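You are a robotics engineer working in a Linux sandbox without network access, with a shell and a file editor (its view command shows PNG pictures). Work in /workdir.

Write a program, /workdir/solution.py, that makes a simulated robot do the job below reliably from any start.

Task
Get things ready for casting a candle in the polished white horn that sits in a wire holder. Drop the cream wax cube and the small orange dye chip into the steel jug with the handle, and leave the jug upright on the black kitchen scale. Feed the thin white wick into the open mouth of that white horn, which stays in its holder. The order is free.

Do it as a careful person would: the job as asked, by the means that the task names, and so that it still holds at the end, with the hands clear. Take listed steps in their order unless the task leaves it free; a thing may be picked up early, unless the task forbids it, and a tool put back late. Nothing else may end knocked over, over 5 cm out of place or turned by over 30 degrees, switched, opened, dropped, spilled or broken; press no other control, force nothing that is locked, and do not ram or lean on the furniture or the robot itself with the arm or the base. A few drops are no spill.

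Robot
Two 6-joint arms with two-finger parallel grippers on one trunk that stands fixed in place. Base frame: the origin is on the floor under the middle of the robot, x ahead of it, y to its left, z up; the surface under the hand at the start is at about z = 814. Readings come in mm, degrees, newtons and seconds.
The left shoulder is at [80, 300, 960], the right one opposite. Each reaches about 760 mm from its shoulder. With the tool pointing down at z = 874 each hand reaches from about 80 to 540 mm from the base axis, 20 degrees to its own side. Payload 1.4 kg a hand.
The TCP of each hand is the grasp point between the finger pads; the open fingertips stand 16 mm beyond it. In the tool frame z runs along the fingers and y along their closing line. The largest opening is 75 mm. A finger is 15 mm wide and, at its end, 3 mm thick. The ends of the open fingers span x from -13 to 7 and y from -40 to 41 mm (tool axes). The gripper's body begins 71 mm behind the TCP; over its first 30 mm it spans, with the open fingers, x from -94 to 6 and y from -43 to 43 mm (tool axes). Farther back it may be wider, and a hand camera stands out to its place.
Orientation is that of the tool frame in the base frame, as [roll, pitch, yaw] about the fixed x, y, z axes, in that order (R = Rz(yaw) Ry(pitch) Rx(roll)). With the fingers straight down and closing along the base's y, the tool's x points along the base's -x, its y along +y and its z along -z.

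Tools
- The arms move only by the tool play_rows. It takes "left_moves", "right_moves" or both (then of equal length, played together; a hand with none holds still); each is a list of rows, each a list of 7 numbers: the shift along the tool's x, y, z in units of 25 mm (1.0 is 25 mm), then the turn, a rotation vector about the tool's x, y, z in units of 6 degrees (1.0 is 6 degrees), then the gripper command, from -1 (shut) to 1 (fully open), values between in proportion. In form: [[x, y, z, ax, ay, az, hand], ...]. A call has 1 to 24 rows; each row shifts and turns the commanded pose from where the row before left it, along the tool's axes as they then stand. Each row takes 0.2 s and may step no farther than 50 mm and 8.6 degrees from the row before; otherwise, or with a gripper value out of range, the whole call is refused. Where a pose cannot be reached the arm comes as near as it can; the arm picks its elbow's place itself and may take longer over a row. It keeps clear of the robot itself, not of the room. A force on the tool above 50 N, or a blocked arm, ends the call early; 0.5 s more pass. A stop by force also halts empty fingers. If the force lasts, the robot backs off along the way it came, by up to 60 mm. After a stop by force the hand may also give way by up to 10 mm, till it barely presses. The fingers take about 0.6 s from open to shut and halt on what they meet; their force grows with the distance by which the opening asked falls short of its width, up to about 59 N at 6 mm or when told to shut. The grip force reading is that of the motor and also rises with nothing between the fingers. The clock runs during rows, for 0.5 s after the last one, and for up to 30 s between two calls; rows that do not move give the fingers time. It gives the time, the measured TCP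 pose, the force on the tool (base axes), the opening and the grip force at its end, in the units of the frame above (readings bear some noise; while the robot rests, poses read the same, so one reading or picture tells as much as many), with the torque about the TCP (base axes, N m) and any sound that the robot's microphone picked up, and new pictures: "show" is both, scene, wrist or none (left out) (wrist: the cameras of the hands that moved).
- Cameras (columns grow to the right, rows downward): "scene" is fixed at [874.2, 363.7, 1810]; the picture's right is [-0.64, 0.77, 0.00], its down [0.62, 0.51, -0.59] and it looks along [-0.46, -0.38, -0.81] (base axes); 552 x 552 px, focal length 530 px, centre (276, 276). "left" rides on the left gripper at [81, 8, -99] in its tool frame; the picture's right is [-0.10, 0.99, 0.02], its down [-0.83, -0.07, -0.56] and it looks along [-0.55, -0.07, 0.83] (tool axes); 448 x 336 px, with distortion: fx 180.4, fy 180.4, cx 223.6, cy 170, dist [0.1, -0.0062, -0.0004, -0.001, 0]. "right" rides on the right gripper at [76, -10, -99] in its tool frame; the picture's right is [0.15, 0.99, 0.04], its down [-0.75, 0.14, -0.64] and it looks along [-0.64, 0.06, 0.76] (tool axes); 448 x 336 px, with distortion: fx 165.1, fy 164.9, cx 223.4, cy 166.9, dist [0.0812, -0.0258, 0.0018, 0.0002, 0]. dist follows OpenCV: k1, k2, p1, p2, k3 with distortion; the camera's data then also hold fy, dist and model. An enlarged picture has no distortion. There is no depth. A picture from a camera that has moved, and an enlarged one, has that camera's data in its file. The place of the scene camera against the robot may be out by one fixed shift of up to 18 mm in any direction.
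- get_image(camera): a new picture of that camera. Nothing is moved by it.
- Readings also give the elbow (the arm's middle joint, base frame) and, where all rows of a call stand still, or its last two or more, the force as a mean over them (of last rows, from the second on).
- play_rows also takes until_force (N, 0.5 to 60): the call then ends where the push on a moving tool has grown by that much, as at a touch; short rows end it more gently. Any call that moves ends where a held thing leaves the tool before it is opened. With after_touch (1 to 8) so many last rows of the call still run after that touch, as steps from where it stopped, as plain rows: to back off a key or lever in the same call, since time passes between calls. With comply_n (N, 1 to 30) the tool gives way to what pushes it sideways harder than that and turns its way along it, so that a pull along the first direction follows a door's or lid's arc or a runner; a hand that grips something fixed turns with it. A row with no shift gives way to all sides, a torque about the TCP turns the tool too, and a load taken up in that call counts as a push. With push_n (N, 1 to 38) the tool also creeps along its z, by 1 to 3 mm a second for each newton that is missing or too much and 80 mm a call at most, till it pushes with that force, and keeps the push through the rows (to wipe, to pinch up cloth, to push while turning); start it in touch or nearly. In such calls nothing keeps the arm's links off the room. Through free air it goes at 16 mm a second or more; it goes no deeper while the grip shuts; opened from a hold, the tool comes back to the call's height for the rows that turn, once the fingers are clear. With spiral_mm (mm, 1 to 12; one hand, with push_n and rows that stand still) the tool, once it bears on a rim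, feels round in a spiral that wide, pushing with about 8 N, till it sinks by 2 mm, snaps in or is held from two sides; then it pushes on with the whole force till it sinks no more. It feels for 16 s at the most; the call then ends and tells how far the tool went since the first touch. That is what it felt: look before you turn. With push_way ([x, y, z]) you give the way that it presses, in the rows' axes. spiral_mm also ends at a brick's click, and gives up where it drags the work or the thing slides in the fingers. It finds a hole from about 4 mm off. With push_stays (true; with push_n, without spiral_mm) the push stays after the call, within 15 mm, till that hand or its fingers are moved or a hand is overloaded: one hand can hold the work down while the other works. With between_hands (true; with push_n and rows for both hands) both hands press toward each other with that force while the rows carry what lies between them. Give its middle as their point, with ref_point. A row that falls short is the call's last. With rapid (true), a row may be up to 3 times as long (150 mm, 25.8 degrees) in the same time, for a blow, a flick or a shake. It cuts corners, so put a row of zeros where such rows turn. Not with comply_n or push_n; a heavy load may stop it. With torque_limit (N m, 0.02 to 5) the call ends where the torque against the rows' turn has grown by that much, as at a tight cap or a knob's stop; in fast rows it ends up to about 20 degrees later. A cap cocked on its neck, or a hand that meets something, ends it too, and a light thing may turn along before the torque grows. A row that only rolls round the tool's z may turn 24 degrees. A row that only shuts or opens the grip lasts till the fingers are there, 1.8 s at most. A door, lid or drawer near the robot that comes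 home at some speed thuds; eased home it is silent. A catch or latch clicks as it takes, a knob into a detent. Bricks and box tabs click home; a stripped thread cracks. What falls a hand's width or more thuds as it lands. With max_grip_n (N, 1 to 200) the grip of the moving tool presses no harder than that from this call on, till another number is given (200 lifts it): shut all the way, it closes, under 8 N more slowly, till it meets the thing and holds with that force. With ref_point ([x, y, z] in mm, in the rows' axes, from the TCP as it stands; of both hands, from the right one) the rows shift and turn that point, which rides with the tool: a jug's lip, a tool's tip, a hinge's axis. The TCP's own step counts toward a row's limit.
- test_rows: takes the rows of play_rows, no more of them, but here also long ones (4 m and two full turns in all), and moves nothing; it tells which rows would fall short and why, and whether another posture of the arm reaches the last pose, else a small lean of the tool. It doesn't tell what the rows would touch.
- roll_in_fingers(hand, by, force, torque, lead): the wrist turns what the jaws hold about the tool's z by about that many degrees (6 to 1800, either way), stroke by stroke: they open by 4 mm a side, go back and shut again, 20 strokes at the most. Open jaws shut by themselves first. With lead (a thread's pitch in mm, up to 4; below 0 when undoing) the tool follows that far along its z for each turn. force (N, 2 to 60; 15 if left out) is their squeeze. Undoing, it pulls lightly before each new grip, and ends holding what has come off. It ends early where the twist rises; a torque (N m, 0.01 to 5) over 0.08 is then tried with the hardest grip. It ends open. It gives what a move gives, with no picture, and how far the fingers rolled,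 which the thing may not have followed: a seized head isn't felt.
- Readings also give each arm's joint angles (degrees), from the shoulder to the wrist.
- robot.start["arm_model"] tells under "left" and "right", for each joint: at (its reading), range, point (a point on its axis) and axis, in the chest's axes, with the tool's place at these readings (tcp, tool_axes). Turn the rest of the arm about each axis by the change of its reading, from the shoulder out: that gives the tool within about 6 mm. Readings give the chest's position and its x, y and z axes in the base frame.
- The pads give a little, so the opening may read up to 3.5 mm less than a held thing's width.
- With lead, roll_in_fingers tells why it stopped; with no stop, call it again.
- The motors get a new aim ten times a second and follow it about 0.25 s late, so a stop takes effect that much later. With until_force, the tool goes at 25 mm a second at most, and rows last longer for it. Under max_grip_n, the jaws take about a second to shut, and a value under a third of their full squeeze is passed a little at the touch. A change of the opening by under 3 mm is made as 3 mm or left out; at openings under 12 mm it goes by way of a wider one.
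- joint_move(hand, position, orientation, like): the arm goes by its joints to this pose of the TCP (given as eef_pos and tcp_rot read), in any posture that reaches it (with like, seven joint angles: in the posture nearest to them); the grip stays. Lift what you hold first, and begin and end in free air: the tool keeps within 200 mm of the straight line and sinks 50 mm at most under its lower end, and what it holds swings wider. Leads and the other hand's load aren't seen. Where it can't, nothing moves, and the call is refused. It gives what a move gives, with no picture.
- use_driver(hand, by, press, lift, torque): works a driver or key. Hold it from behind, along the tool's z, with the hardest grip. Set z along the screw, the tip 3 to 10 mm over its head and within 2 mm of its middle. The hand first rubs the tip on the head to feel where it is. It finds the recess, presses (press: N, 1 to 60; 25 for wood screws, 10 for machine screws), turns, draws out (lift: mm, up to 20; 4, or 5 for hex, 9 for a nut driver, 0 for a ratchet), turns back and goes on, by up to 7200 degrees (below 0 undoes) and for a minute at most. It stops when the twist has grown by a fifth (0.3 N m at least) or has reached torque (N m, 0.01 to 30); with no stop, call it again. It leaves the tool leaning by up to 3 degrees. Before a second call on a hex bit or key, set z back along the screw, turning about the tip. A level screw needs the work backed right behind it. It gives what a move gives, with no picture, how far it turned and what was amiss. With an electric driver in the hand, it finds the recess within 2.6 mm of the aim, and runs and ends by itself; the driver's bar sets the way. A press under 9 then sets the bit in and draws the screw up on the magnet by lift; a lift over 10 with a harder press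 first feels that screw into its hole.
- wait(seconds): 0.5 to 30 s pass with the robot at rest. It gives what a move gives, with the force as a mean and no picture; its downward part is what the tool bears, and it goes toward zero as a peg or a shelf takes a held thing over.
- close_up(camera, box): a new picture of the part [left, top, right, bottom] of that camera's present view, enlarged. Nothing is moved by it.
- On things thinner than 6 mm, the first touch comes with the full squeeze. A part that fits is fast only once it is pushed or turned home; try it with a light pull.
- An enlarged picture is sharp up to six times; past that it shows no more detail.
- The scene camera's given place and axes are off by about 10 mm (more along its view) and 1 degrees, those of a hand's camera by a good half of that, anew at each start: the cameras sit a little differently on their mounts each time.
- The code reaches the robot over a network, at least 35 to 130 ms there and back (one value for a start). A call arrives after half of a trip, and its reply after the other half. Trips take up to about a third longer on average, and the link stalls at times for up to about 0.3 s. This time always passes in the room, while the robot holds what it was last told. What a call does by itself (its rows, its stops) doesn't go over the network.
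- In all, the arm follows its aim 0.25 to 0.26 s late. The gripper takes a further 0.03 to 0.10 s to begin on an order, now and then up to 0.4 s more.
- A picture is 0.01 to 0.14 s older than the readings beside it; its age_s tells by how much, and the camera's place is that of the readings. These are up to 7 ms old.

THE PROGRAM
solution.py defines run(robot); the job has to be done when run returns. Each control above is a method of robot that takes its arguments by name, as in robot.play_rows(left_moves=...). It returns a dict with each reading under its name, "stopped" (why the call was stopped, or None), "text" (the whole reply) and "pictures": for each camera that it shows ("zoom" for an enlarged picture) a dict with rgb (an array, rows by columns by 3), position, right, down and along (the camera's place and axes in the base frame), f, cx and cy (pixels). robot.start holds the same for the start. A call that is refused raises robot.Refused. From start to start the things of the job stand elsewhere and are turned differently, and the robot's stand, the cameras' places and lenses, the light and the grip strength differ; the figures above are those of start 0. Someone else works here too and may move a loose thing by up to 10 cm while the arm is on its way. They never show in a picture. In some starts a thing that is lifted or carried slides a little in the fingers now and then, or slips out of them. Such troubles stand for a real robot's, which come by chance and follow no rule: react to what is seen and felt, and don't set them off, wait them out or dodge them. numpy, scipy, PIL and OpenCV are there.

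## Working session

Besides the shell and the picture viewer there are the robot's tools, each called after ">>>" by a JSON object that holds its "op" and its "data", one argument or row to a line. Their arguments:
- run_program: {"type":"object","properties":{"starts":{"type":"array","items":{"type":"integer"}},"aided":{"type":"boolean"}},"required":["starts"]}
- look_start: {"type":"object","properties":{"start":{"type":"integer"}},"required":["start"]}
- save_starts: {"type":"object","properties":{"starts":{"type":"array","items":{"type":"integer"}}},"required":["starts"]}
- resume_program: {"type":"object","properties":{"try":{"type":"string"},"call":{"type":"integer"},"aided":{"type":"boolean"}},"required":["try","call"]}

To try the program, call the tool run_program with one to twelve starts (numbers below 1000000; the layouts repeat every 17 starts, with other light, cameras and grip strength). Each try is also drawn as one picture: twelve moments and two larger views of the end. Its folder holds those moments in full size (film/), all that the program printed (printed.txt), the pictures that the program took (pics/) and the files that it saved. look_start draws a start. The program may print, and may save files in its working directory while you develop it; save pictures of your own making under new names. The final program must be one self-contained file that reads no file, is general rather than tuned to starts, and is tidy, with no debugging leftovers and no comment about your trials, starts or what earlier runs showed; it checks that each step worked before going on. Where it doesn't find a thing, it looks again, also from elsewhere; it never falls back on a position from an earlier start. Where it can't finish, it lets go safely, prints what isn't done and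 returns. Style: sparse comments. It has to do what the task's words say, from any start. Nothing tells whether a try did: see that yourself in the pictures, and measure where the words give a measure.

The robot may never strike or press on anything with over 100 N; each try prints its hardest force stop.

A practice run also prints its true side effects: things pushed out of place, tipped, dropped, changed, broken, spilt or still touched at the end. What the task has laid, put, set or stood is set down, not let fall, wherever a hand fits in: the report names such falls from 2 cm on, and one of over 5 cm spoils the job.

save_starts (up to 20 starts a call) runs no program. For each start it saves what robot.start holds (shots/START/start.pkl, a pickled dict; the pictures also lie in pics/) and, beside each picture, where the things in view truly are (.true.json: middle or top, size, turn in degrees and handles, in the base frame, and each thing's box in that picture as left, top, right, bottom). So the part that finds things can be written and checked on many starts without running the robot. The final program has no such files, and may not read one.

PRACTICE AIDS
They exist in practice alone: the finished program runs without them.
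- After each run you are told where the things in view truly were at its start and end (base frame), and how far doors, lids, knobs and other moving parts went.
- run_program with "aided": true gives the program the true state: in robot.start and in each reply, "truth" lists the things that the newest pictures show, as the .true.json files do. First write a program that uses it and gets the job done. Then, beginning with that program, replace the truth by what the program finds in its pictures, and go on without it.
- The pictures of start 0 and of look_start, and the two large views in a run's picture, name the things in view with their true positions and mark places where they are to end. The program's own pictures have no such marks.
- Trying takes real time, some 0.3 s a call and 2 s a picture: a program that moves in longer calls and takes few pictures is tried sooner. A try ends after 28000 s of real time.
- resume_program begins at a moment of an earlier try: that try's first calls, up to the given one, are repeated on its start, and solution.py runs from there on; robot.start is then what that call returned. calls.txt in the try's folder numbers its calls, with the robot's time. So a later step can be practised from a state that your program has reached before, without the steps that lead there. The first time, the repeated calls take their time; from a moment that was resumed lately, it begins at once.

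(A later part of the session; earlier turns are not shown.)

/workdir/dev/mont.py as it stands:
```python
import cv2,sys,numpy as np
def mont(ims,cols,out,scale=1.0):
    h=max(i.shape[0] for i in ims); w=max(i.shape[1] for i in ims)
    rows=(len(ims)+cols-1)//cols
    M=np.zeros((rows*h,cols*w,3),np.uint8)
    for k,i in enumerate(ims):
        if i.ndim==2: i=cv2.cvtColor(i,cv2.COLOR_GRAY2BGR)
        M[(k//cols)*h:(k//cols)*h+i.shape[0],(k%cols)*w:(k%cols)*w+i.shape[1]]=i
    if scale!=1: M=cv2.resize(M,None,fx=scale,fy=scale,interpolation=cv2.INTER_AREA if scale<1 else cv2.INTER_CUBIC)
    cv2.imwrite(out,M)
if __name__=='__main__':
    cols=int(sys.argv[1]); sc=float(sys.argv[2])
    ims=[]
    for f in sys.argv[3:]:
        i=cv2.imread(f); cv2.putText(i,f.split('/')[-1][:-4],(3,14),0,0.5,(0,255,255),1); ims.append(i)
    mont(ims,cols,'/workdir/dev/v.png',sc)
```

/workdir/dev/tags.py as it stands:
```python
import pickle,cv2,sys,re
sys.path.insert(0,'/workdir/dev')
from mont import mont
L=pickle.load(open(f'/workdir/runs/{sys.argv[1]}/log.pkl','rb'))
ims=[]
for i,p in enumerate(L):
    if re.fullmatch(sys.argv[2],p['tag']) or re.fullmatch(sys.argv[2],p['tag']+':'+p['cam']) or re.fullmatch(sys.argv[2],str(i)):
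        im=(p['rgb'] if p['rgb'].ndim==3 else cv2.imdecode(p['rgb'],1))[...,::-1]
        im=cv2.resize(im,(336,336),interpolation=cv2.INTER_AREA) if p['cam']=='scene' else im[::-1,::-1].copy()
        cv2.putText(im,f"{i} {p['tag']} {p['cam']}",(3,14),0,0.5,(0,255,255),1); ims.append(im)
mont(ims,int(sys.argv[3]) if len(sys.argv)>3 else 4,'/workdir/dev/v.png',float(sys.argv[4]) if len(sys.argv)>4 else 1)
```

>>> {"op": "run_program", "data": {
  "starts": [2,4,5,6,7,8,10,11,12,13,14,16],
  "aided": true
}}

```text
start 2: the program ran to its end; ended at 172 s after 134 calls; force stops 0; side effects: none; picture: runs/008_start2/film.png
truly, at the start (base frame, mm): wax cube middle [480.0, 32.0, 806.0], turned 11.0 degrees; big wax jug middle [406.0, 165.0, 855.0], turned -52.0 degrees; dye chip middle [380.0, 43.0, 798.0], turned -122.0 degrees; kitchen scale pan top [435.0, -207.0, 810.0], turned -108.0 degrees; tabbed wick middle [541.0, -120.0, 844.0], turned -104.0 degrees; polished horn middle [710.0, -55.0, 929.0], turned -18.0 degrees; kitchen scale tare button middle [327.0, -226.0, 811.0], slid to -0.0 (shut 0.0, open 2.0); kitchen scale middle [419.0, -202.0, 802.0], turned -108.0 degrees; linseed oil bottle middle [416.0, -438.0, 863.0], turned -5.0 degrees; oil bottle cap middle [416.0, -438.0, 927.0], turned -5.0 degrees; funnel middle [446.0, 420.0, 852.0], turned -159.0 degrees; slotted wick bar middle [535.0, -369.0, 796.0], turned -78.0 degrees; slotted wick bar middle [554.0, -193.0, 796.0], turned -94.0 degrees; dye tray middle [566.0, 218.0, 797.0], turned -144.0 degrees; lighter button middle [601.0, -236.0, 816.0], slid to -0.0 (shut 0.0, open 6.0); lighter safety slide middle [604.0, -210.0, 815.0], slid to -0.0 (shut 0.0,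 open 6.0)
truly, at the end (base frame, mm): wax cube middle [446.0, -216.0, 827.0], turned -22.0 degrees; big wax jug middle [449.0, -218.0, 872.0], turned -36.0 degrees; dye chip middle [426.0, -205.0, 820.0], turned -33.0 degrees; kitchen scale pan top [435.0, -207.0, 810.0], turned -108.0 degrees; tabbed wick middle [624.0, -33.0, 974.0], turned -113.0 degrees; polished horn middle [710.0, -55.0, 929.0], turned -18.0 degrees; oil bottle cap middle [416.0, -438.0, 927.0], turned -5.0 degrees; linseed oil bottle middle [416.0, -438.0, 863.0], turned -5.0 degrees; funnel middle [446.0, 420.0, 852.0], turned -159.0 degrees; kitchen scale tare button middle [327.0, -226.0, 811.0], slid to -0.0 (shut 0.0, open 2.0); kitchen scale middle [419.0, -202.0, 802.0], turned -108.0 degrees; slotted wick bar middle [535.0, -369.0, 796.0], turned -78.0 degrees; cow horn middle [263.0, -590.0, 811.0], turned -110.0 degrees; lighter button middle [601.0, -236.0, 816.0], slid to -0.0 (shut 0.0, open 6.0); slotted wick bar middle [554.0, -193.0, 796.0], turned -94.0 degrees; dye tray middle [566.0, 218.0, 797.0], turned -144.0 degrees
truly, parts that move: kitchen scale tare button slides from 0 (shut) to 2 (open) mm: -0 at the start, -0 to -0 on the way, -0 at the end; lighter button slides from 0 (shut) to 6 (open) mm: -0 at the start, -0 to -0 on the way, -0 at the end; lighter safety slide slides from 0 (shut) to 6 (open) mm: -0 at the start, -0 to -0 on the way, -0 at the end
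Done.

start 4: the program ran to its end; ended at 167 s after 130 calls; force stops 0; side effects: none; picture: runs/008_start4/film.png
truly, at the start (base frame, mm): wax cube middle [316.0, 60.0, 804.0], turned -157.0 degrees; big wax jug middle [411.0, 139.0, 853.0], turned 112.0 degrees; dye chip middle [387.0, -34.0, 796.0], turned -10.0 degrees; kitchen scale pan top [452.0, -161.0, 808.0], turned -65.0 degrees; tabbed wick middle [573.0, -42.0, 841.0], turned -98.0 degrees; polished horn middle [727.0, 61.0, 926.0], turned 12.0 degrees; kitchen scale tare button middle [386.0, -248.0, 809.0], slid to -0.0 (shut 0.0, open 2.0); kitchen scale middle [437.0, -168.0, 800.0], turned -65.0 degrees; dye tray middle [530.0, 208.0, 795.0], turned -108.0 degrees; funnel middle [551.0, -451.0, 849.0], turned -80.0 degrees; slotted wick bar middle [594.0, -259.0, 794.0], turned -71.0 degrees; cow horn middle [395.0, -560.0, 809.0], turned -98.0 degrees; lighter button middle [635.0, -174.0, 814.0], slid to -0.0 (shut 0.0, open 6.0); slotted wick bar middle [589.0, -111.0, 794.0], turned -81.0 degrees; lighter safety slide middle [632.0, -148.0, 812.0], slid to -0.0 (shut 0.0, open 6.0); long lighter middle [637.0, -188.0, 801.0], turned -84.0 degrees
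truly, at the end (base frame, mm): wax cube middle [451.0, -158.0, 825.0], turned 91.0 degrees; big wax jug middle [466.0, -143.0, 869.0], turned 50.0 degrees; dye chip middle [451.0, -162.0, 841.0], turned -89.0 degrees; kitchen scale pan top [452.0, -161.0, 808.0], turned -65.0 degrees; tabbed wick middle [638.0, 45.0, 970.0], turned -126.0 degrees; polished horn middle [727.0, 61.0, 926.0], turned 12.0 degrees; kitchen scale tare button middle [386.0, -248.0, 809.0], slid to -0.0 (shut 0.0, open 2.0); cow horn middle [395.0, -560.0, 809.0], turned -98.0 degrees; funnel middle [551.0, -451.0, 849.0], turned -80.0 degrees; kitchen scale middle [437.0, -168.0, 800.0], turned -65.0 degrees; dye tray middle [530.0, 208.0, 795.0], turned -108.0 degrees; slotted wick bar middle [594.0, -259.0, 794.0], turned -71.0 degrees; stirring stick middle [467.0, 599.0, 794.0], turned -55.0 degrees; lighter button middle [635.0, -174.0, 814.0], slid to -0.0 (shut 0.0, open 6.0); lighter safety slide middle [632.0, -148.0, 812.0], slid to -0.0 (shut 0.0, open 6.0); slotted wick bar middle [589.0, -111.0, 794.0], turned -81.0 degrees
truly, parts that move: kitchen scale tare button slides from 0 (shut) to 2 (open) mm: -0 at the start, -0 to -0 on the way, -0 at the end; lighter button slides from 0 (shut) to 6 (open) mm: -0 at the start, -0 to -0 on the way, -0 at the end; lighter safety slide slides from 0 (shut) to 6 (open) mm: -0 at the start, -0 to -0 on the way, -0 at the end
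Done.

start 5: the program ran to its end; ended at 175 s after 129 calls; force stops 0; side effects: none; picture: runs/008_start5/film.png
truly, at the start (base frame, mm): wax cube middle [407.0, 34.0, 790.0], turned -170.0 degrees; big wax jug middle [357.0, 267.0, 839.0], turned -151.0 degrees; dye chip middle [443.0, 209.0, 782.0], turned -175.0 degrees; kitchen scale pan top [483.0, -78.0, 794.0], turned -84.0 degrees; tabbed wick middle [584.0, 18.0, 827.0], turned -82.0 degrees; polished horn middle [742.0, 103.0, 911.0], turned 22.0 degrees; dye tray middle [523.0, 279.0, 781.0], turned -25.0 degrees; cow horn middle [423.0, -505.0, 795.0], turned -97.0 degrees; kitchen scale tare button middle [393.0, -138.0, 795.0], slid to -0.0 (shut 0.0, open 2.0); wax tray middle [693.0, 331.0, 786.0], turned -83.0 degrees; slotted wick bar middle [583.0, -225.0, 780.0], turned -114.0 degrees; funnel middle [401.0, 501.0, 835.0], turned -108.0 degrees; kitchen scale middle [467.0, -80.0, 786.0], turned -84.0 degrees; stirring stick middle [521.0, 595.0, 780.0], turned -86.0 degrees; oak horn stand middle [738.0, 101.0, 868.0], turned 22.0 degrees; lighter button middle [658.0, -117.0, 800.0], slid to -0.0 (shut 0.0, open 6.0)
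truly, at the end (base frame, mm): wax cube middle [492.0, -94.0, 811.0], turned -73.0 degrees; big wax jug middle [462.0, -70.0, 855.0], turned 159.0 degrees; dye chip middle [475.0, -70.0, 803.0], turned -148.0 degrees; kitchen scale pan top [483.0, -78.0, 794.0], turned -84.0 degrees; polished horn middle [742.0, 103.0, 911.0], turned 22.0 degrees; funnel middle [401.0, 501.0, 835.0], turned -108.0 degrees; cow horn middle [423.0, -505.0, 795.0], turned -97.0 degrees; dye tray middle [523.0, 279.0, 781.0], turned -25.0 degrees; kitchen scale tare button middle [393.0, -138.0, 795.0], slid to -0.0 (shut 0.0, open 2.0); slotted wick bar middle [583.0, -225.0, 780.0], turned -114.0 degrees; kitchen scale middle [467.0, -80.0, 786.0], turned -84.0 degrees; stirring stick middle [521.0, 595.0, 780.0], turned -86.0 degrees
truly, parts that move: kitchen scale tare button slides from 0 (shut) to 2 (open) mm: -0 at the start, -0 to -0 on the way, -0 at the end; lighter button slides from 0 (shut) to 6 (open) mm: -0 at the start, -0 to -0 on the way, -0 at the end; lighter safety slide slides from 0 (shut) to 6 (open) mm: -0 at the start, -0 to -0 on the way, -0 at the end
Done.

start 6: the program ran to its end; ended at 156 s after 127 calls; force stops 0; side effects: none; picture: runs/008_start6/film.png
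truly, at the start (base frame, mm): wax cube middle [327.0, 52.0, 832.0], turned -39.0 degrees; big wax jug middle [389.0, 206.0, 883.0], turned -8.0 degrees; dye chip middle [548.0, 71.0, 824.0], turned 115.0 degrees; kitchen scale pan top [438.0, -173.0, 837.0], turned -99.0 degrees; tabbed wick middle [586.0, -28.0, 871.0], turned -104.0 degrees; polished horn middle [734.0, 56.0, 959.0], turned -9.0 degrees; dye tray middle [534.0, 254.0, 823.0], turned -63.0 degrees; linseed oil bottle middle [439.0, 387.0, 890.0], turned -172.0 degrees; kitchen scale tare button middle [331.0, -209.0, 838.0], slid to -0.0 (shut 0.0, open 2.0); oil bottle cap middle [439.0, 387.0, 957.0], turned -172.0 degrees; kitchen scale middle [421.0, -170.0, 828.0], turned -99.0 degrees; funnel middle [506.0, -413.0, 879.0], turned -63.0 degrees; slotted wick bar middle [559.0, -274.0, 822.0], turned -140.0 degrees; wax tray middle [691.0, 329.0, 828.0], turned -65.0 degrees; cow horn middle [362.0, -574.0, 837.0], turned -101.0 degrees; lighter button middle [633.0, -186.0, 842.0], slid to -0.0 (shut 0.0, open 6.0)
truly, at the end (base frame, mm): wax cube middle [453.0, -190.0, 854.0], turned -44.0 degrees; big wax jug middle [458.0, -185.0, 900.0], turned -26.0 degrees; dye chip middle [406.0, -164.0, 846.0], turned 84.0 degrees; kitchen scale pan top [438.0, -173.0, 837.0], turned -99.0 degrees; tabbed wick middle [640.0, 72.0, 1005.0], turned -95.0 degrees; polished horn middle [734.0, 56.0, 959.0], turned -9.0 degrees; oil bottle cap middle [439.0, 387.0, 957.0], turned -172.0 degrees; linseed oil bottle middle [439.0, 387.0, 890.0], turned -172.0 degrees; funnel middle [506.0, -413.0, 879.0], turned -63.0 degrees; kitchen scale tare button middle [331.0, -209.0, 838.0], slid to -0.0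 (shut 0.0, open 2.0); cow horn middle [362.0, -574.0, 837.0], turned -101.0 degrees; kitchen scale middle [421.0, -170.0, 828.0], turned -99.0 degrees; dye tray middle [534.0, 254.0, 823.0], turned -63.0 degrees; slotted wick bar middle [559.0, -274.0, 822.0], turned -140.0 degrees; stirring stick middle [516.0, 577.0, 822.0], turned -87.0 degrees; lighter button middle [633.0, -186.0, 842.0], slid to -0.0 (shut 0.0, open 6.0)
truly, parts that move: kitchen scale tare button slides from 0 (shut) to 2 (open) mm: -0 at the start, -0 to -0 on the way, -0 at the end; lighter button slides from 0 (shut) to 6 (open) mm: -0 at the start, -0 to -0 on the way, -0 at the end; lighter safety slide slides from 0 (shut) to 6 (open) mm: -0 at the start, -0 to -0 on the way, -0 at the end
Done.

start 7: the program ran to its end; ended at 171 s after 134 calls; force stops 0; side effects: none; picture: runs/008_start7/film.png
truly, at the start (base frame, mm): wax cube middle [420.0, -21.0, 812.0], turned -68.0 degrees; big wax jug middle [483.0, 286.0, 863.0], turned 151.0 degrees; dye chip middle [544.0, 92.0, 804.0], turned 135.0 degrees; kitchen scale pan top [537.0, -118.0, 817.0], turned -79.0 degrees; tabbed wick middle [651.0, -20.0, 851.0], turned -104.0 degrees; polished horn middle [817.0, 11.0, 938.0], turned 6.0 degrees; kitchen scale tare button middle [451.0, -189.0, 818.0], slid to -0.0 (shut 0.0, open 2.0); funnel middle [510.0, -387.0, 859.0], turned -176.0 degrees; cow horn middle [381.0, -537.0, 817.0], turned -108.0 degrees; linseed oil bottle middle [583.0, 442.0, 870.0], turned -175.0 degrees; kitchen scale middle [521.0, -122.0, 808.0], turned -79.0 degrees; oil bottle cap middle [583.0, 442.0, 936.0], turned -175.0 degrees; dye tray middle [649.0, 274.0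, 804.0], turned -95.0 degrees; slotted wick bar middle [650.0, -252.0, 802.0], turned -102.0 degrees; slotted wick bar middle [663.0, -121.0, 802.0], turned -92.0 degrees; lighter button middle [706.0, -180.0, 823.0], slid to -0.0 (shut 0.0, open 6.0)
truly, at the end (base frame, mm): wax cube middle [542.0, -114.0, 834.0], turned -49.0 degrees; big wax jug middle [531.0, -93.0, 880.0], turned 113.0 degrees; dye chip middle [539.0, -110.0, 851.0], turned 133.0 degrees; kitchen scale pan top [537.0, -118.0, 817.0], turned -79.0 degrees; tabbed wick middle [724.0, 7.0, 983.0], turned -114.0 degrees; polished horn middle [817.0, 11.0, 938.0], turned 6.0 degrees; oil bottle cap middle [583.0, 442.0, 936.0], turned -175.0 degrees; funnel middle [510.0, -387.0, 859.0], turned -176.0 degrees; cow horn middle [381.0, -537.0, 817.0], turned -108.0 degrees; linseed oil bottle middle [583.0, 442.0, 870.0], turned -175.0 degrees; kitchen scale tare button middle [451.0, -189.0, 818.0], slid to -0.0 (shut 0.0, open 2.0); kitchen scale middle [521.0, -122.0, 808.0], turned -79.0 degrees; dye tray middle [649.0, 274.0, 804.0], turned -95.0 degrees; slotted wick bar middle [650.0, -252.0, 802.0], turned -102.0 degrees
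truly, parts that move: kitchen scale tare button slides from 0 (shut) to 2 (open) mm: -0 at the start, -0 to -0 on the way, -0 at the end; lighter button slides from 0 (shut) to 6 (open) mm: -0 at the start, -0 to -0 on the way, -0 at the end; lighter safety slide slides from 0 (shut) to 6 (open) mm: -0 at the start, -0 to -0 on the way, -0 at the end
Done.

start 8: the program ran to its end; ended at 177 s after 137 calls; force stops 0; side effects: none; picture: runs/008_start8/film.png
truly, at the start (base frame, mm): wax cube middle [370.0, -62.0, 831.0], turned -24.0 degrees; big wax jug middle [474.0, 279.0, 881.0], turned -68.0 degrees; dye chip middle [483.0, -28.0, 823.0], turned -12.0 degrees; kitchen scale pan top [449.0, -205.0, 836.0], turned -97.0 degrees; tabbed wick middle [570.0, -59.0, 870.0], turned -92.0 degrees; polished horn middle [773.0, 29.0, 957.0], turned -4.0 degrees; kitchen scale tare button middle [344.0, -245.0, 837.0], slid to -0.0 (shut 0.0, open 2.0); kitchen scale middle [432.0, -203.0, 827.0], turned -97.0 degrees; slotted wick bar middle [584.0, -323.0, 821.0], turned -133.0 degrees; slotted wick bar middle [581.0, -147.0, 821.0], turned 102.0 degrees; cow horn middle [367.0, -595.0, 836.0], turned -102.0 degrees; dye tray middle [564.0, 232.0, 822.0], turned -93.0 degrees; lighter button middle [674.0, -193.0, 842.0], slid to -0.0 (shut 0.0, open 6.0); lighter safety slide middle [677.0, -166.0, 840.0], slid to -0.0 (shut 0.0, open 6.0); long lighter middle [672.0, -207.0, 828.0], turned -97.0 degrees; linseed oil bottle middle [568.0, 113.0, 889.0], turned -59.0 degrees
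truly, at the end (base frame, mm): wax cube middle [449.0, -206.0, 853.0], turned 104.0 degrees; big wax jug middle [458.0, -221.0, 899.0], turned -56.0 degrees; dye chip middle [443.0, -204.0, 870.0], turned 10.0 degrees; kitchen scale pan top [449.0, -205.0, 836.0], turned -97.0 degrees; tabbed wick middle [680.0, 35.0, 1002.0], turned -71.0 degrees; polished horn middle [773.0, 29.0, 957.0], turned -4.0 degrees; kitchen scale tare button middle [344.0, -245.0, 837.0], slid to -0.0 (shut 0.0, open 2.0); kitchen scale middle [432.0, -203.0, 827.0], turned -97.0 degrees; cow horn middle [367.0, -595.0, 836.0], turned -102.0 degrees; oil bottle cap middle [568.0, 113.0, 955.0], turned -59.0 degrees; slotted wick bar middle [584.0, -323.0, 821.0], turned -133.0 degrees; dye tray middle [564.0, 232.0, 822.0], turned -93.0 degrees; linseed oil bottle middle [568.0, 113.0, 889.0], turned -59.0 degrees; slotted wick bar middle [581.0, -147.0, 821.0], turned 102.0 degrees; stirring stick middle [573.0, 565.0, 821.0], turned -53.0 degrees; lighter button middle [674.0, -193.0, 842.0], slid to -0.0 (shut 0.0, open 6.0)
truly, parts that move: kitchen scale tare button slides from 0 (shut) to 2 (open) mm: -0 at the start, -0 to -0 on the way, -0 at the end; lighter button slides from 0 (shut) to 6 (open) mm: -0 at the start, -0 to -0 on the way, -0 at the end; lighter safety slide slides from 0 (shut) to 6 (open) mm: -0 at the start, -0 to -0 on the way, -0 at the end
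Done.

start 10: the program ran to its end; ended at 280 s after 198 calls; force stops 0; side effects: stand oak is still touched; picture: runs/008_start10/film.png
truly, at the start (base frame, mm): wax cube middle [508.0, 1.0, 816.0], turned -99.0 degrees; big wax jug middle [412.0, 298.0, 866.0], turned -147.0 degrees; dye chip middle [353.0, 79.0, 808.0], turned 170.0 degrees; kitchen scale pan top [445.0, -186.0, 820.0], turned -80.0 degrees; tabbed wick middle [578.0, -64.0, 854.0], turned -95.0 degrees; polished horn middle [740.0, 13.0, 941.0], turned 22.0 degrees; kitchen scale tare button middle [357.0, -254.0, 821.0], slid to -0.0 (shut 0.0, open 2.0); kitchen scale middle [428.0, -189.0, 812.0], turned -80.0 degrees; linseed oil bottle middle [533.0, -443.0, 873.0], turned -68.0 degrees; oil bottle cap middle [533.0, -443.0, 939.0], turned -68.0 degrees; slotted wick bar middle [592.0, -272.0, 806.0], turned -82.0 degrees; cow horn middle [350.0, -581.0, 821.0], turned -102.0 degrees; slotted wick bar middle [565.0, -137.0, 806.0], turned 109.0 degrees; lighter button middle [621.0, -203.0, 826.0], slid to -0.0 (shut 0.0, open 6.0); dye tray middle [532.0, 221.0, 807.0], turned -57.0 degrees; funnel middle [397.0, 546.0, 863.0], turned -6.0 degrees
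truly, at the end (base frame, mm): wax cube middle [410.0, 311.0, 820.0], turned -121.0 degrees; big wax jug middle [412.0, 298.0, 866.0], turned -147.0 degrees; kitchen scale pan top [445.0, -186.0, 820.0], turned -80.0 degrees; tabbed wick middle [510.0, -99.0, 822.0], turned -77.0 degrees; polished horn middle [739.0, 31.0, 941.0], turned 31.0 degrees; oak horn stand middle [735.0, 29.0, 896.0], turned 30.0 degrees; slotted wick bar middle [565.0, -137.0, 806.0], turned 109.0 degrees; long lighter middle [622.0, -218.0, 813.0], turned -88.0 degrees; horn candle middle [798.0, -252.0, 943.0], turned -93.0 degrees; candle snuffer middle [685.0, -235.0, 821.0], turned -93.0 degrees; slotted wick bar middle [592.0, -272.0, 806.0], turned -82.0 degrees; kitchen scale middle [428.0, -189.0, 812.0], turned -80.0 degrees; walnut horn stand middle [799.0, -240.0, 896.0], turned -93.0 degrees; dye tray middle [532.0, 221.0, 807.0], turned -57.0 degrees; wax tray middle [694.0, 252.0, 812.0], turned -88.0 degrees; polished horn middle [946.0, -177.0, 941.0], turned -86.0 degrees
truly, parts that move: kitchen scale tare button slides from 0 (shut) to 2 (open) mm: -0 at the start, -0 to -0 on the way, -0 at the end; lighter button slides from 0 (shut) to 6 (open) mm: -0 at the start, -0 to -0 on the way, -0 at the end; lighter safety slide slides from 0 (shut) to 6 (open) mm: -0 at the start, -0 to -0 on the way, -0 at the end
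Looking again: the wick is no longer in sight
Looking again: the wick is not held
Looking again: something holds the arm back
Looking again: something holds the arm back
Looking again: something holds the arm back
Looking again: something holds the arm back
Looking again: something holds the arm back
Looking again: something holds the arm back
Looking again: something holds the arm back
Looking again: something holds the arm back
Looking again: something holds the arm back
Looking again: something holds the arm back
Looking again: something holds the arm back
Looking again: something holds the arm back
Looking again: something holds the arm back
Looking again: something holds the arm back
Looking again: something holds the arm back
Looking again: something holds the arm back
Stopped: something holds the arm back
Not done: the wick is not in the horn; the jug is not on the scale

start 11: the program ran to its end; ended at 166 s after 126 calls; force stops 0; side effects: none; picture: runs/008_start11/film.png
truly, at the start (base frame, mm): wax cube middle [471.0, 41.0, 819.0], turned 21.0 degrees; big wax jug middle [372.0, 222.0, 869.0], turned 124.0 degrees; dye chip middle [420.0, 132.0, 811.0], turned 52.0 degrees; kitchen scale pan top [445.0, -138.0, 823.0], turned -86.0 degrees; tabbed wick middle [558.0, -23.0, 858.0], turned -81.0 degrees; polished horn middle [704.0, 78.0, 944.0], turned -8.0 degrees; dye tray middle [479.0, 305.0, 810.0], turned -99.0 degrees; kitchen scale tare button middle [350.0, -197.0, 824.0], slid to -0.0 (shut 0.0, open 2.0); kitchen scale middle [428.0, -139.0, 815.0], turned -86.0 degrees; slotted wick bar middle [555.0, -268.0, 809.0], turned -98.0 degrees; wax tray middle [688.0, 275.0, 815.0], turned -75.0 degrees; cow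 horn middle [346.0, -562.0, 824.0], turned -99.0 degrees; lighter button middle [605.0, -173.0, 829.0], slid to -0.0 (shut 0.0, open 6.0); lighter safety slide middle [603.0, -146.0, 828.0], slid to -0.0 (shut 0.0, open 6.0); slotted wick bar middle [560.0, -107.0, 809.0], turned -83.0 degrees; long lighter middle [606.0, -187.0, 816.0], turned -86.0 degrees
truly, at the end (base frame, mm): wax cube middle [464.0, -149.0, 840.0], turned -38.0 degrees; big wax jug middle [443.0, -117.0, 886.0], turned 109.0 degrees; kitchen scale pan top [445.0, -138.0, 823.0], turned -86.0 degrees; tabbed wick middle [611.0, 92.0, 990.0], turned -58.0 degrees; polished horn middle [704.0, 78.0, 944.0], turned -8.0 degrees; kitchen scale tare button middle [350.0, -197.0, 824.0], slid to -0.0 (shut 0.0, open 2.0); cow horn middle [346.0, -562.0, 824.0], turned -99.0 degrees; dye tray middle [479.0, 305.0, 810.0], turned -99.0 degrees; kitchen scale middle [428.0, -139.0, 815.0], turned -86.0 degrees; slotted wick bar middle [555.0, -268.0, 809.0], turned -98.0 degrees; stirring stick middle [521.0, 572.0, 809.0], turned -72.0 degrees; lighter button middle [605.0, -173.0, 829.0], slid to -0.0 (shut 0.0, open 6.0); lighter safety slide middle [603.0, -146.0, 828.0], slid to -0.0 (shut 0.0, open 6.0); long lighter middle [606.0, -187.0, 816.0], turned -86.0 degrees; slotted wick bar middle [560.0, -107.0, 809.0], turned -83.0 degrees; wax tray middle [688.0, 275.0, 815.0], turned -75.0 degrees
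truly, parts that move: kitchen scale tare button slides from 0 (shut) to 2 (open) mm: -0 at the start, -0 to -0 on the way, -0 at the end; lighter button slides from 0 (shut) to 6 (open) mm: -0 at the start, -0 to -0 on the way, -0 at the end; lighter safety slide slides from 0 (shut) to 6 (open) mm: -0 at the start, -0 to -0 on the way, -0 at the end
Done.

start 12: the program ran to its end; ended at 177 s after 132 calls; force stops 0; side effects: none; picture: runs/008_start12/film.png
truly, at the start (base frame, mm): wax cube middle [396.0, 38.0, 820.0], turned 107.0 degrees; big wax jug middle [524.0, 146.0, 870.0], turned 99.0 degrees; dye chip middle [586.0, -41.0, 812.0], turned -60.0 degrees; kitchen scale pan top [514.0, -200.0, 825.0], turned -90.0 degrees; tabbed wick middle [619.0, -94.0, 859.0], turned -82.0 degrees; polished horn middle [796.0, -5.0, 945.0], turned -9.0 degrees; kitchen scale tare button middle [415.0, -253.0, 826.0], slid to -0.0 (shut 0.0, open 2.0); funnel middle [471.0, -430.0, 867.0], turned -109.0 degrees; kitchen scale middle [496.0, -200.0, 816.0], turned -90.0 degrees; slotted wick bar middle [611.0, -323.0, 810.0], turned 78.0 degrees; cow horn middle [354.0, -589.0, 825.0], turned -108.0 degrees; dye tray middle [638.0, 231.0, 811.0], turned -73.0 degrees; slotted wick bar middle [631.0, -170.0, 810.0], turned -91.0 degrees; lighter button middle [680.0, -254.0, 830.0], slid to -0.0 (shut 0.0, open 6.0); lighter safety slide middle [686.0, -228.0, 829.0], slid to -0.0 (shut 0.0, open 6.0); long lighter middle [677.0, -268.0, 817.0], turned -103.0 degrees
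truly, at the end (base frame, mm): wax cube middle [520.0, -221.0, 843.0], turned -43.0 degrees; big wax jug middle [527.0, -181.0, 887.0], turned 47.0 degrees; dye chip middle [508.0, -195.0, 834.0], turned -76.0 degrees; kitchen scale pan top [514.0, -200.0, 825.0], turned -90.0 degrees; tabbed wick middle [706.0, 13.0, 991.0], turned -69.0 degrees; polished horn middle [796.0, -4.0, 945.0], turned -9.0 degrees; funnel middle [471.0, -430.0, 867.0], turned -109.0 degrees; kitchen scale tare button middle [415.0, -253.0, 826.0], slid to -0.0 (shut 0.0, open 2.0); cow horn middle [354.0, -589.0, 825.0], turned -108.0 degrees; kitchen scale middle [496.0, -200.0, 816.0], turned -90.0 degrees; slotted wick bar middle [611.0, -323.0, 810.0], turned 78.0 degrees; dye tray middle [638.0, 231.0, 811.0], turned -73.0 degrees; lighter button middle [680.0, -254.0, 830.0], slid to -0.0 (shut 0.0, open 6.0); slotted wick bar middle [631.0, -170.0, 810.0], turned -91.0 degrees; lighter safety slide middle [686.0, -228.0, 829.0], slid to -0.0 (shut 0.0, open 6.0)
truly, parts that move: kitchen scale tare button slides from 0 (shut) to 2 (open) mm: -0 at the start, -0 to -0 on the way, -0 at the end; lighter button slides from 0 (shut) to 6 (open) mm: -0 at the start, -0 to -0 on the way, -0 at the end; lighter safety slide slides from 0 (shut) to 6 (open) mm: -0 at the start, -0 to -0 on the way, -0 at the end
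Done.

start 13: the program ran to its end; ended at 156 s after 130 calls; force stops 0; side effects: none; picture: runs/008_start13/film.png
truly, at the start (base frame, mm): wax cube middle [354.0, 30.0, 815.0], turned -164.0 degrees; big wax jug middle [367.0, 205.0, 866.0], turned 152.0 degrees; dye chip middle [424.0, 55.0, 808.0], turned 65.0 degrees; kitchen scale pan top [473.0, -161.0, 820.0], turned -83.0 degrees; tabbed wick middle [568.0, -11.0, 855.0], turned -83.0 degrees; polished horn middle [743.0, 89.0, 941.0], turned 17.0 degrees; kitchen scale tare button middle [381.0, -225.0, 821.0], slid to -0.0 (shut 0.0, open 2.0); funnel middle [443.0, 424.0, 863.0], turned 74.0 degrees; dye tray middle [505.0, 268.0, 807.0], turned -134.0 degrees; kitchen scale middle [456.0, -163.0, 812.0], turned -83.0 degrees; cow horn middle [396.0, -552.0, 821.0], turned -98.0 degrees; slotted wick bar middle [602.0, -229.0, 805.0], turned -101.0 degrees; slotted wick bar middle [600.0, -89.0, 805.0], turned -81.0 degrees; lighter button middle [651.0, -132.0, 826.0], slid to -0.0 (shut 0.0, open 6.0); stirring stick middle [495.0, 594.0, 805.0], turned -68.0 degrees; lighter safety slide middle [650.0, -105.0, 824.0], slid to -0.0 (shut 0.0, open 6.0)
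truly, at the end (base frame, mm): wax cube middle [458.0, -169.0, 837.0], turned -160.0 degrees; big wax jug middle [463.0, -136.0, 883.0], turned 116.0 degrees; kitchen scale pan top [473.0, -161.0, 820.0], turned -83.0 degrees; tabbed wick middle [653.0, 68.0, 987.0], turned -71.0 degrees; polished horn middle [743.0, 89.0, 941.0], turned 17.0 degrees; funnel middle [443.0, 424.0, 863.0], turned 74.0 degrees; kitchen scale tare button middle [381.0, -225.0, 821.0], slid to -0.0 (shut 0.0, open 2.0); cow horn middle [396.0, -552.0, 821.0], turned -98.0 degrees; dye tray middle [505.0, 268.0, 807.0], turned -134.0 degrees; kitchen scale middle [456.0, -163.0, 812.0], turned -83.0 degrees; slotted wick bar middle [602.0, -229.0, 805.0], turned -101.0 degrees; stirring stick middle [495.0, 594.0, 805.0], turned -68.0 degrees
truly, parts that move: kitchen scale tare button slides from 0 (shut) to 2 (open) mm: -0 at the start, -0 to -0 on the way, -0 at the end; lighter button slides from 0 (shut) to 6 (open) mm: -0 at the start, -0 to -0 on the way, -0 at the end; lighter safety slide slides from 0 (shut) to 6 (open) mm: -0 at the start, -0 to -0 on the way, -0 at the end
Done.

start 14: the program ran to its end; ended at 167 s after 131 calls; force stops 0; side effects: none; picture: runs/008_start14/film.png
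truly, at the start (base frame, mm): wax cube middle [445.0, 102.0, 804.0], turned 70.0 degrees; big wax jug middle [385.0, 268.0, 853.0], turned 119.0 degrees; dye chip middle [484.0, 11.0, 797.0], turned 163.0 degrees; kitchen scale pan top [457.0, -126.0, 809.0], turned -102.0 degrees; tabbed wick middle [586.0, 29.0, 842.0], turned -86.0 degrees; polished horn middle [750.0, 127.0, 925.0], turned 0.0 degrees; dye tray middle [525.0, 281.0, 796.0], turned -67.0 degrees; cow horn middle [387.0, -498.0, 809.0], turned -100.0 degrees; kitchen scale tare button middle [353.0, -156.0, 810.0], slid to -0.0 (shut 0.0, open 2.0); funnel middle [536.0, -414.0, 850.0], turned -130.0 degrees; linseed oil bottle middle [455.0, 484.0, 860.0], turned -73.0 degrees; oil bottle cap middle [455.0, 484.0, 924.0], turned -73.0 degrees; wax tray middle [673.0, 341.0, 800.0], turned -94.0 degrees; kitchen scale middle [441.0, -122.0, 800.0], turned -102.0 degrees; slotted wick bar middle [612.0, -210.0, 794.0], turned -85.0 degrees; lighter button middle [639.0, -121.0, 814.0], slid to -0.0 (shut 0.0, open 6.0)
truly, at the end (base frame, mm): wax cube middle [473.0, -132.0, 825.0], turned 171.0 degrees; big wax jug middle [451.0, -106.0, 869.0], turned 114.0 degrees; dye chip middle [425.0, -134.0, 818.0], turned -80.0 degrees; kitchen scale pan top [457.0, -126.0, 809.0], turned -102.0 degrees; tabbed wick middle [659.0, 125.0, 970.0], turned -79.0 degrees; polished horn middle [750.0, 127.0, 925.0], turned 0.0 degrees; oil bottle cap middle [455.0, 484.0, 924.0], turned -73.0 degrees; linseed oil bottle middle [455.0, 484.0, 860.0], turned -73.0 degrees; cow horn middle [387.0, -498.0, 809.0], turned -100.0 degrees; funnel middle [536.0, -414.0, 850.0], turned -130.0 degrees; kitchen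 scale tare button middle [353.0, -156.0, 810.0], slid to -0.0 (shut 0.0, open 2.0); dye tray middle [525.0, 281.0, 796.0], turned -67.0 degrees; kitchen scale middle [441.0, -122.0, 800.0], turned -102.0 degrees; slotted wick bar middle [612.0, -210.0, 794.0], turned -85.0 degrees; wax tray middle [673.0, 341.0, 800.0], turned -94.0 degrees; stirring stick middle [498.0, 648.0, 794.0], turned -43.0 degrees
truly, parts that move: kitchen scale tare button slides from 0 (shut) to 2 (open) mm: -0 at the start, -0 to -0 on the way, -0 at the end; lighter button slides from 0 (shut) to 6 (open) mm: -0 at the start, -0 to -0 on the way, -0 at the end; lighter safety slide slides from 0 (shut) to 6 (open) mm: -0 at the start, -0 to -0 on the way, -0 at the end
Done.

start 16: the program ran to its end; ended at 171 s after 131 calls; force stops 0; side effects: none; picture: runs/008_start16/film.png
truly, at the start (base frame, mm): wax cube middle [324.0, -81.0, 812.0], turned -51.0 degrees; big wax jug middle [392.0, 227.0, 861.0], turned -90.0 degrees; dye chip middle [431.0, -62.0, 804.0], turned -126.0 degrees; kitchen scale pan top [417.0, -214.0, 817.0], turned -82.0 degrees; tabbed wick middle [556.0, -86.0, 850.0], turned -78.0 degrees; polished horn middle [707.0, -45.0, 935.0], turned -13.0 degrees; kitchen scale tare button middle [328.0, -278.0, 818.0], slid to -0.0 (shut 0.0, open 2.0); kitchen scale middle [400.0, -216.0, 808.0], turned -82.0 degrees; slotted wick bar middle [543.0, -301.0, 802.0], turned -97.0 degrees; funnel middle [433.0, 446.0, 858.0], turned 40.0 degrees; dye tray middle [546.0, 149.0, 803.0], turned -114.0 degrees; lighter button middle [592.0, -240.0, 822.0], slid to -0.0 (shut 0.0, open 6.0); slotted wick bar middle [560.0, -179.0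, 802.0], turned -99.0 degrees; lighter safety slide middle [596.0, -215.0, 821.0], slid to -0.0 (shut 0.0, open 6.0); long lighter middle [589.0, -255.0, 809.0], turned -100.0 degrees; wax tray middle [711.0, 182.0, 808.0], turned -95.0 degrees
truly, at the end (base frame, mm): wax cube middle [431.0, -215.0, 833.0], turned -4.0 degrees; big wax jug middle [423.0, -235.0, 878.0], turned -69.0 degrees; dye chip middle [381.0, -206.0, 828.0], turned -30.0 degrees; kitchen scale pan top [417.0, -214.0, 817.0], turned -82.0 degrees; tabbed wick middle [618.0, -26.0, 980.0], turned -82.0 degrees; polished horn middle [707.0, -45.0, 935.0], turned -13.0 degrees; funnel middle [433.0, 446.0, 858.0], turned 40.0 degrees; kitchen scale tare button middle [328.0, -278.0, 818.0], slid to -0.0 (shut 0.0, open 2.0); kitchen scale middle [400.0, -216.0, 808.0], turned -82.0 degrees; cow horn middle [276.0, -593.0, 817.0], turned -108.0 degrees; slotted wick bar middle [543.0, -301.0, 802.0], turned -97.0 degrees; lighter button middle [592.0, -240.0, 822.0], slid to -0.0 (shut 0.0, open 6.0); lighter safety slide middle [596.0, -215.0, 821.0], slid to -0.0 (shut 0.0, open 6.0); slotted wick bar middle [560.0, -179.0, 802.0], turned -99.0 degrees; long lighter middle [589.0, -255.0, 809.0], turned -100.0 degrees; dye tray middle [546.0, 149.0, 803.0], turned -114.0 degrees
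truly, parts that move: kitchen scale tare button slides from 0 (shut) to 2 (open) mm: -0 at the start, -0 to -0 on the way, -0 at the end; lighter button slides from 0 (shut) to 6 (open) mm: -0 at the start, -0 to -0 on the way, -0 at the end; lighter safety slide slides from 0 (shut) to 6 (open) mm: -0 at the start, -0 to -0 on the way, -0 at the end
Done.
```

```bash
cd /workdir; grep -v "^ *File\|^  *\(self\|raise\|rig\|grip\|views\)\|^$\|Traceback" runs/008_start10/log.txt | cut -c1-170 | awk '/== (dye|wax)/{s=1} /== (wick|back|surv)/{s=0} !s' | grep -v "cands \(scale\|jug\|wax\|dye\)" | head -64
```

```text
   3.2  == survey call 1 pic 3
  19.9  solve 674 table 803.0 [803.0, 828.0] L [ 0.3  0.1 -0.3 -2.4 -0.9 -0.4] R [-0.5 -0.  -0.1 -1.4 -1.6 -0. ]
  19.9  cands horn 24 [ 664.4  -17.6 1029.6] fit 0.45 err [ 1.4  0.5 -2.4] | [ 926.5 -153.2  998.2] fit 0.12 err [ 263.4 -135.1  -33.8]
  19.9  cands wick 24 [577.3 -65.5 803. ] fit 0.75 err [-0.8 -1.3  0. ] | [842.1 204.8 803. ] fit 0.23 err [263.5 268.6   0. ]
  19.9  choose wick right at [573.4 -65.5 889.5] t69 off-20 o40 room15 cost6
  19.9  choose wax cube left at [505.2   0.7 823.5] t30 off23 o50 room27 cost3
  19.9  choose dye chip left at [350.3  78.  820.4] t8 off37 o38 room31 cost1
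  19.9  == wick call 30 pic 27
  19.9   choose wick right at [573.4 -65.5 889.5] t69 off-20 o40 room15 cost6
  37.2   travel right [533.6 -68.8 964.3] lag [ 0.1 -0.2 -0.2] open 40.0
  37.2   refit wick slr pic 30 [575.3 -63.7 803. ] fit 0.46 err [-2.9  0.9  0. ]
  37.2   cands wick slr [574.6 -62.7 803. ] fit 0.48 err [-3.1  1.3  0. ] | [593.6 -90.5 803. ] fit 0.35 err [ 15.2 -25.6   0. ]
  37.2   choose wick right at [571.7 -63.6 889.8] t63 off-10 o40 room16 cost5
  40.7   travel right [533.4 -73.  964.1] lag [ 0.4  0.7 -0.7] open 40.0
  42.6   settle [ 1.1 -0.5  0.9] F [-1.3, -0.2, 2.0] open 40.0
  42.6   refit wick slr pic 33 [576.8 -65.3 803. ] fit 0.54 err [-0.9 -1.6  0. ]
  42.6   refit wick slrslr pic 33 [576.9 -64.3 803. ] fit 0.42 err [-0.9 -0.4  0. ]
  42.6   cands wick slrslr [577.  -65.9 803. ] fit 0.44 err [-0.8 -1.2  0. ] | [595.9 -60.1 803. ] fit 0.43 err [17.8  3.7  0. ]
  42.6  == back call 39 pic 33
  42.6  
  48.3  == survey call 41 pic 33
  66.0  cands horn 24 [ 664.4  -17.5 1029.9] fit 0.47 err [ 1.4  0.6 -2.1] | [898.4 -50.7 994. ] fit 0.14 err [235.3 -32.6 -38. ]
  66.0  cands wick 24 [576.9 -65.7 803. ] fit 0.73 err [-0.9 -1.4  0. ] | [ 800.  -180.1  803. ] fit 0.23 err [ 222.  -116.1    0. ]
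  66.0  choose wick right at [574.  -66.7 889.8] t63 off0 o40 room25 cost1
  66.0  choose wax cube left at [505.3   0.3 823.6] t30 off27 o51 room26 cost3
  66.0  choose dye chip left at [350.3  78.  820.4] t8 off37 o38 room31 cost1
 127.7  == wick call 109 pic 75
 127.7   choose wick left at [574.2 -63.1 889.5] t69 off0 o40 room21 cost1
 134.1   travel left [540.6 -38.9 964.1] lag [-0.9  1.1 -0.4] open 39.6
 134.1   refit wick slr pic 78 [577.8 -64.9 803. ] fit 0.53 err [ 0.3 -0.7  0. ]
 134.1   cands wick slr [577.7 -65.2 803. ] fit 0.52 err [ 0.2 -0.9  0. ] | [605.5 -86.5 803. ] fit 0.52 err [ 27.8 -22.8   0. ]
 134.1   choose wick left at [575.6 -62.4 889.5] t69 off0 o40 room21 cost1
 136.7   travel left [542.6 -37.4 961.2] lag [-0.3  1.9 -3.3] open 39.6
 138.6   settle [ 0.2 -0.3  0.9] F [-3.9, 1.8, 0.3] open 39.6
 138.6   refit wick slr pic 81 [577.9 -65.  803. ] fit 0.49 err [ 0.  -1.3  0. ]
 138.6   refit wick slrslr pic 81 [577.9 -65.  803. ] fit 0.49 err [ 0.  -1.3  0. ]
 138.6   cands wick slrslr [605.8 -85.8 803. ] fit 0.57 err [ 28.  -22.3   0. ] | [578.  -65.2 803. ] fit 0.49 err [ 0.1 -1.3  0. ]
 141.3   settle [ 1.2  0.4 -0.8] F [-8.8, 7.8, 1.3] open 39.6
 144.1   jaws 0 -> 0.0 0.0 call 120
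 144.1  == back call 120 pic 81
 144.1  
 145.4   jaws 40 -> 40.0 0.1 call 121
 152.1  == survey call 123 pic 81
 167.3  cands horn 24 [ 664.6  -17.8 1030. ] fit 0.45 err [ 1.6  0.3 -2. ] | [ 945.5  -46.9 1023.1] fit 0.06 err [282.5 -28.8  -8.9]
 167.3  cands wick 24 [576.6 -65.6 803. ] fit 0.75 err [-1.3 -0.7 -1. ] | [916.2 110.1 803. ] fit 0.21 err [337.8 174.6  -1. ]
 167.3  choose wick right at [573.9 -67.9 889.8] t63 off10 o40 room20 cost3
 167.3  choose jug left at [436.6 269.7 920.7] t48 off24 o30 room5 cost17
 167.3  choose wick right at [573.1 -66.1 889.5] t69 off-20 o40 room14 cost6
 167.3  == wick call 152 pic 105
 167.3   choose wick right at [573.9 -67.9 889.8] t63 off10 o40 room20 cost3
 186.3   travel right [540.6 -89.8 965.2] lag [-0.3  0.6  0.4] open 40.0
 186.3   refit wick slr pic 108 [576.7 -65.1 803. ] fit 0.53 err [-1.3 -0.  -1. ]
 186.3   cands wick slr [576.8 -65.1 803. ] fit 0.53 err [-1.2 -0.  -1. ] | [620.  -33.1 803. ] fit 0.48 err [42.1 31.7 -1. ]
 186.3   choose wick right at [573.8 -67.  889.8] t63 off10 o40 room20 cost3
 189.1   travel right [540.8 -89.7 965.5] lag [-0.  -0.1  0.7] open 40.0
 191.1   settle [ 0.7 -0.  -0.5] F [-0.5, -0.3, 1.5] open 40.0
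 191.1   refit wick slr pic 111 [576.3 -65.2 803. ] fit 0.44 err [-2.6  0.8 -1. ]
 191.1   refit wick slrslr pic 111 [576.6 -64.9 803. ] fit 0.50 err [-2.1  0.4 -1. ]
 191.1   cands wick slrslr [619.4 -32.6 803. ] fit 0.58 err [41.8 32.1 -1. ] | [666.7   1.8 803. ] fit 0.51 err [89.1 66.7 -1. ]
 196.1   settle [-1.  -0.4 -1.4] F [0.3, -0.9, 1.6] open 40.0
 198.7   jaws 0 -> 4.5 26.0 call 165
 200.7  == back call 166 pic 111
 200.7  
 203.1   travel right [571.7 -66.8 947.2] lag [-2.1  0.2 -2.7] open 4.5
```

View /workdir/runs/008_start10/film.png

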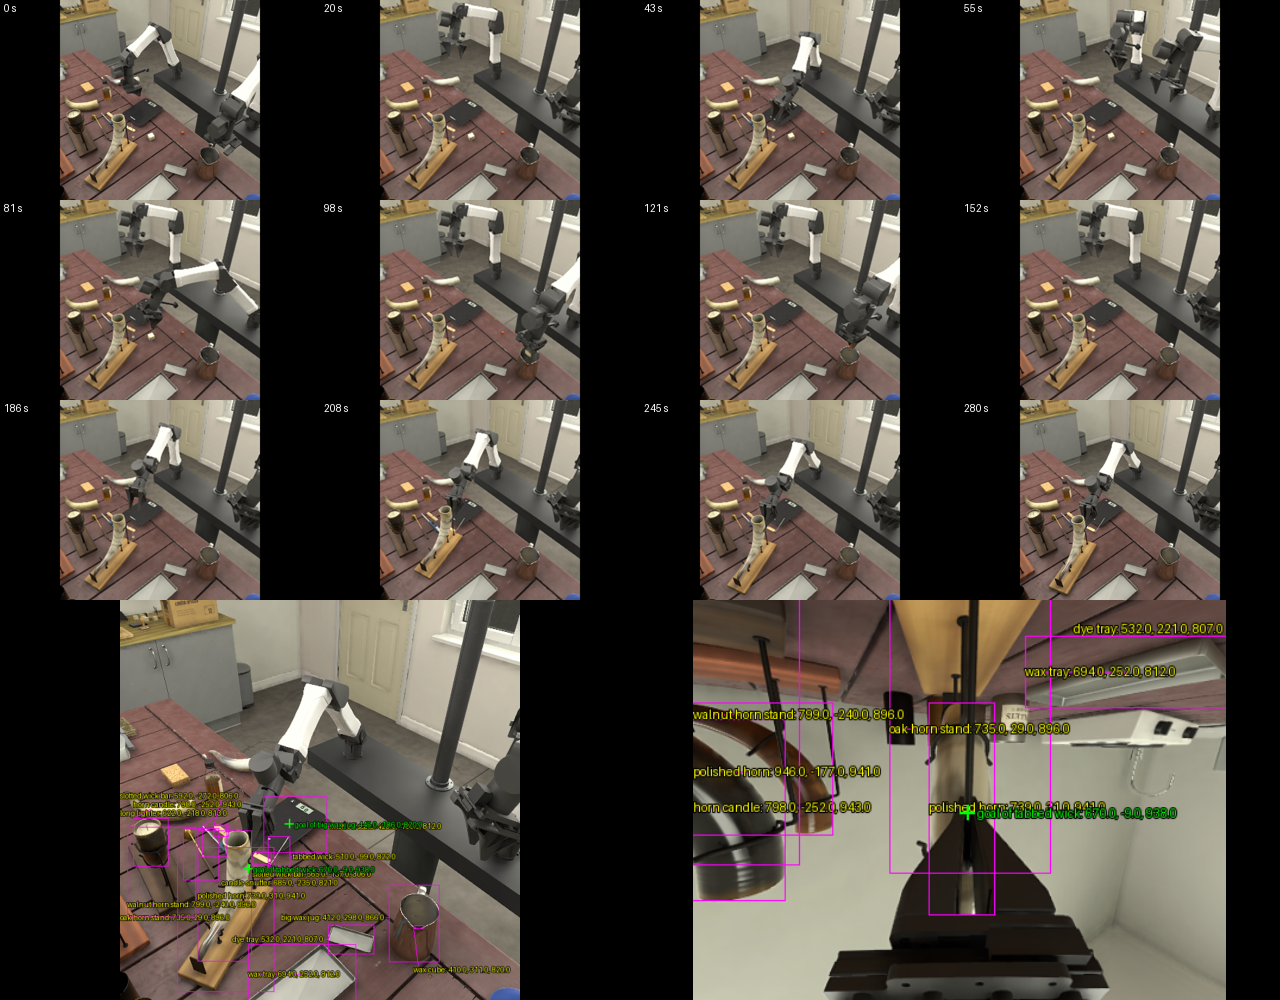

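```bash
cd /workdir && python dev/tags.py 008_start10 '2[789]|3[012]|7[89]|80' 5 0.8; for s in runs/008*; do echo $s $(grep "refit wick" $s/log.txt | awk '{print $4, $(NF>0?0:0)}' | sed -E 's/^([a-z]+).*fit ([0-9.-]+) err.*/\1:\2/' | head -3) '|' $(grep -E "refit (wax|dye|jug|horn|scale)" $s/log.txt | sed -E 's/.*refit (.)[a-z]*( c[a-z]+)? ([a-z0-9]*) pic.*fit ([0-9.-]+) err.*/\1\4/' | sed 's/0\././'); done | cut -c9-
```

```text
_start10 slr:0.46 slr:0.54 slrslr:0.42 | w.54 w.48 w.47 j.51 d.77 d.68 d.67 j.55
_start11 slr:0.89 slr:0.85 slrslr:0.88 | h.57 w.56 w.64 w.58 j.66 s.65 j.71 j.68 j.70 j.69 s.51 d.67 d.60 d.61 j.63
_start12 slr:0.73 slr:0.63 slrslr:0.63 | h.49 w.40 w.50 w.43 j.54 s.67 j.51 j.40 j.53 j.65 s.57 d.61 d.64 d.62 j.62
_start13 slr:0.77 slr:0.72 slrslr:0.75 | h.52 w.44 w.40 w.41 j.62 d.70 d.73 d.68 j.70 s.70 j.67 j.60 j.65 j.71 s.55
_start14 slr:0.83 sl:0.80 slrsl:0.84 | h.48 w.49 w.32 w.32 j.56 d.72 d.71 d.69 j.64 s.62 j.64 j.59 j.65 j.64 s.48
_start16 slr:0.78 slr:0.76 slrslr:0.80 | h.57 w.36 w.42 w.36 j.62 d.60 d.60 d.62 j.67 s.69 j.67 j.63 j.63 j.75 s.54
_start2 slr:0.71 slr:0.74 slrslr:0.71 | h.55 w.38 w.47 w.40 j.03 j.57 d.70 d.73 d.72 j.54 s.64 j.64 j.51 j.57 j.77 s.47
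_start4 slr:0.75 slr:0.47 slrslr:0.62 | h.59 w.60 w.54 w.56 j.66 d.69 d.73 d.75 j.76 s.55 j.54 j.55 j.44 j.75 s.46
_start5 slr:0.81 slr:0.74 slrslr:0.75 | h.48 w.36 w.34 w.34 j.62 s.61 j.69 j.63 j.66 j.76 s.48 d.75 d.74 d.71 j.51
_start6 slr:0.85 slr:0.79 slrslr:0.86 | h.53 w.56 w.46 w.47 j.68 d.75 d.76 d.74 j.75 s.60 j.53 j.61 j.55 j.70 s.50
_start7 slr:0.84 slr:0.70 slrslr:0.70 | h.55 w.42 w.37 w.38 j.60 d.59 d.59 d.57 j.62 s.61 j.57 j.56 j.58 j.71 s.47
_start8 slr:0.84 slr:0.73 slrslr:0.73 | h.56 w.43 w.43 w.46 j.57 d.68 d.62 d.58 j.57 s.63 j.60 j.62 j.60 j.72 s.50
```

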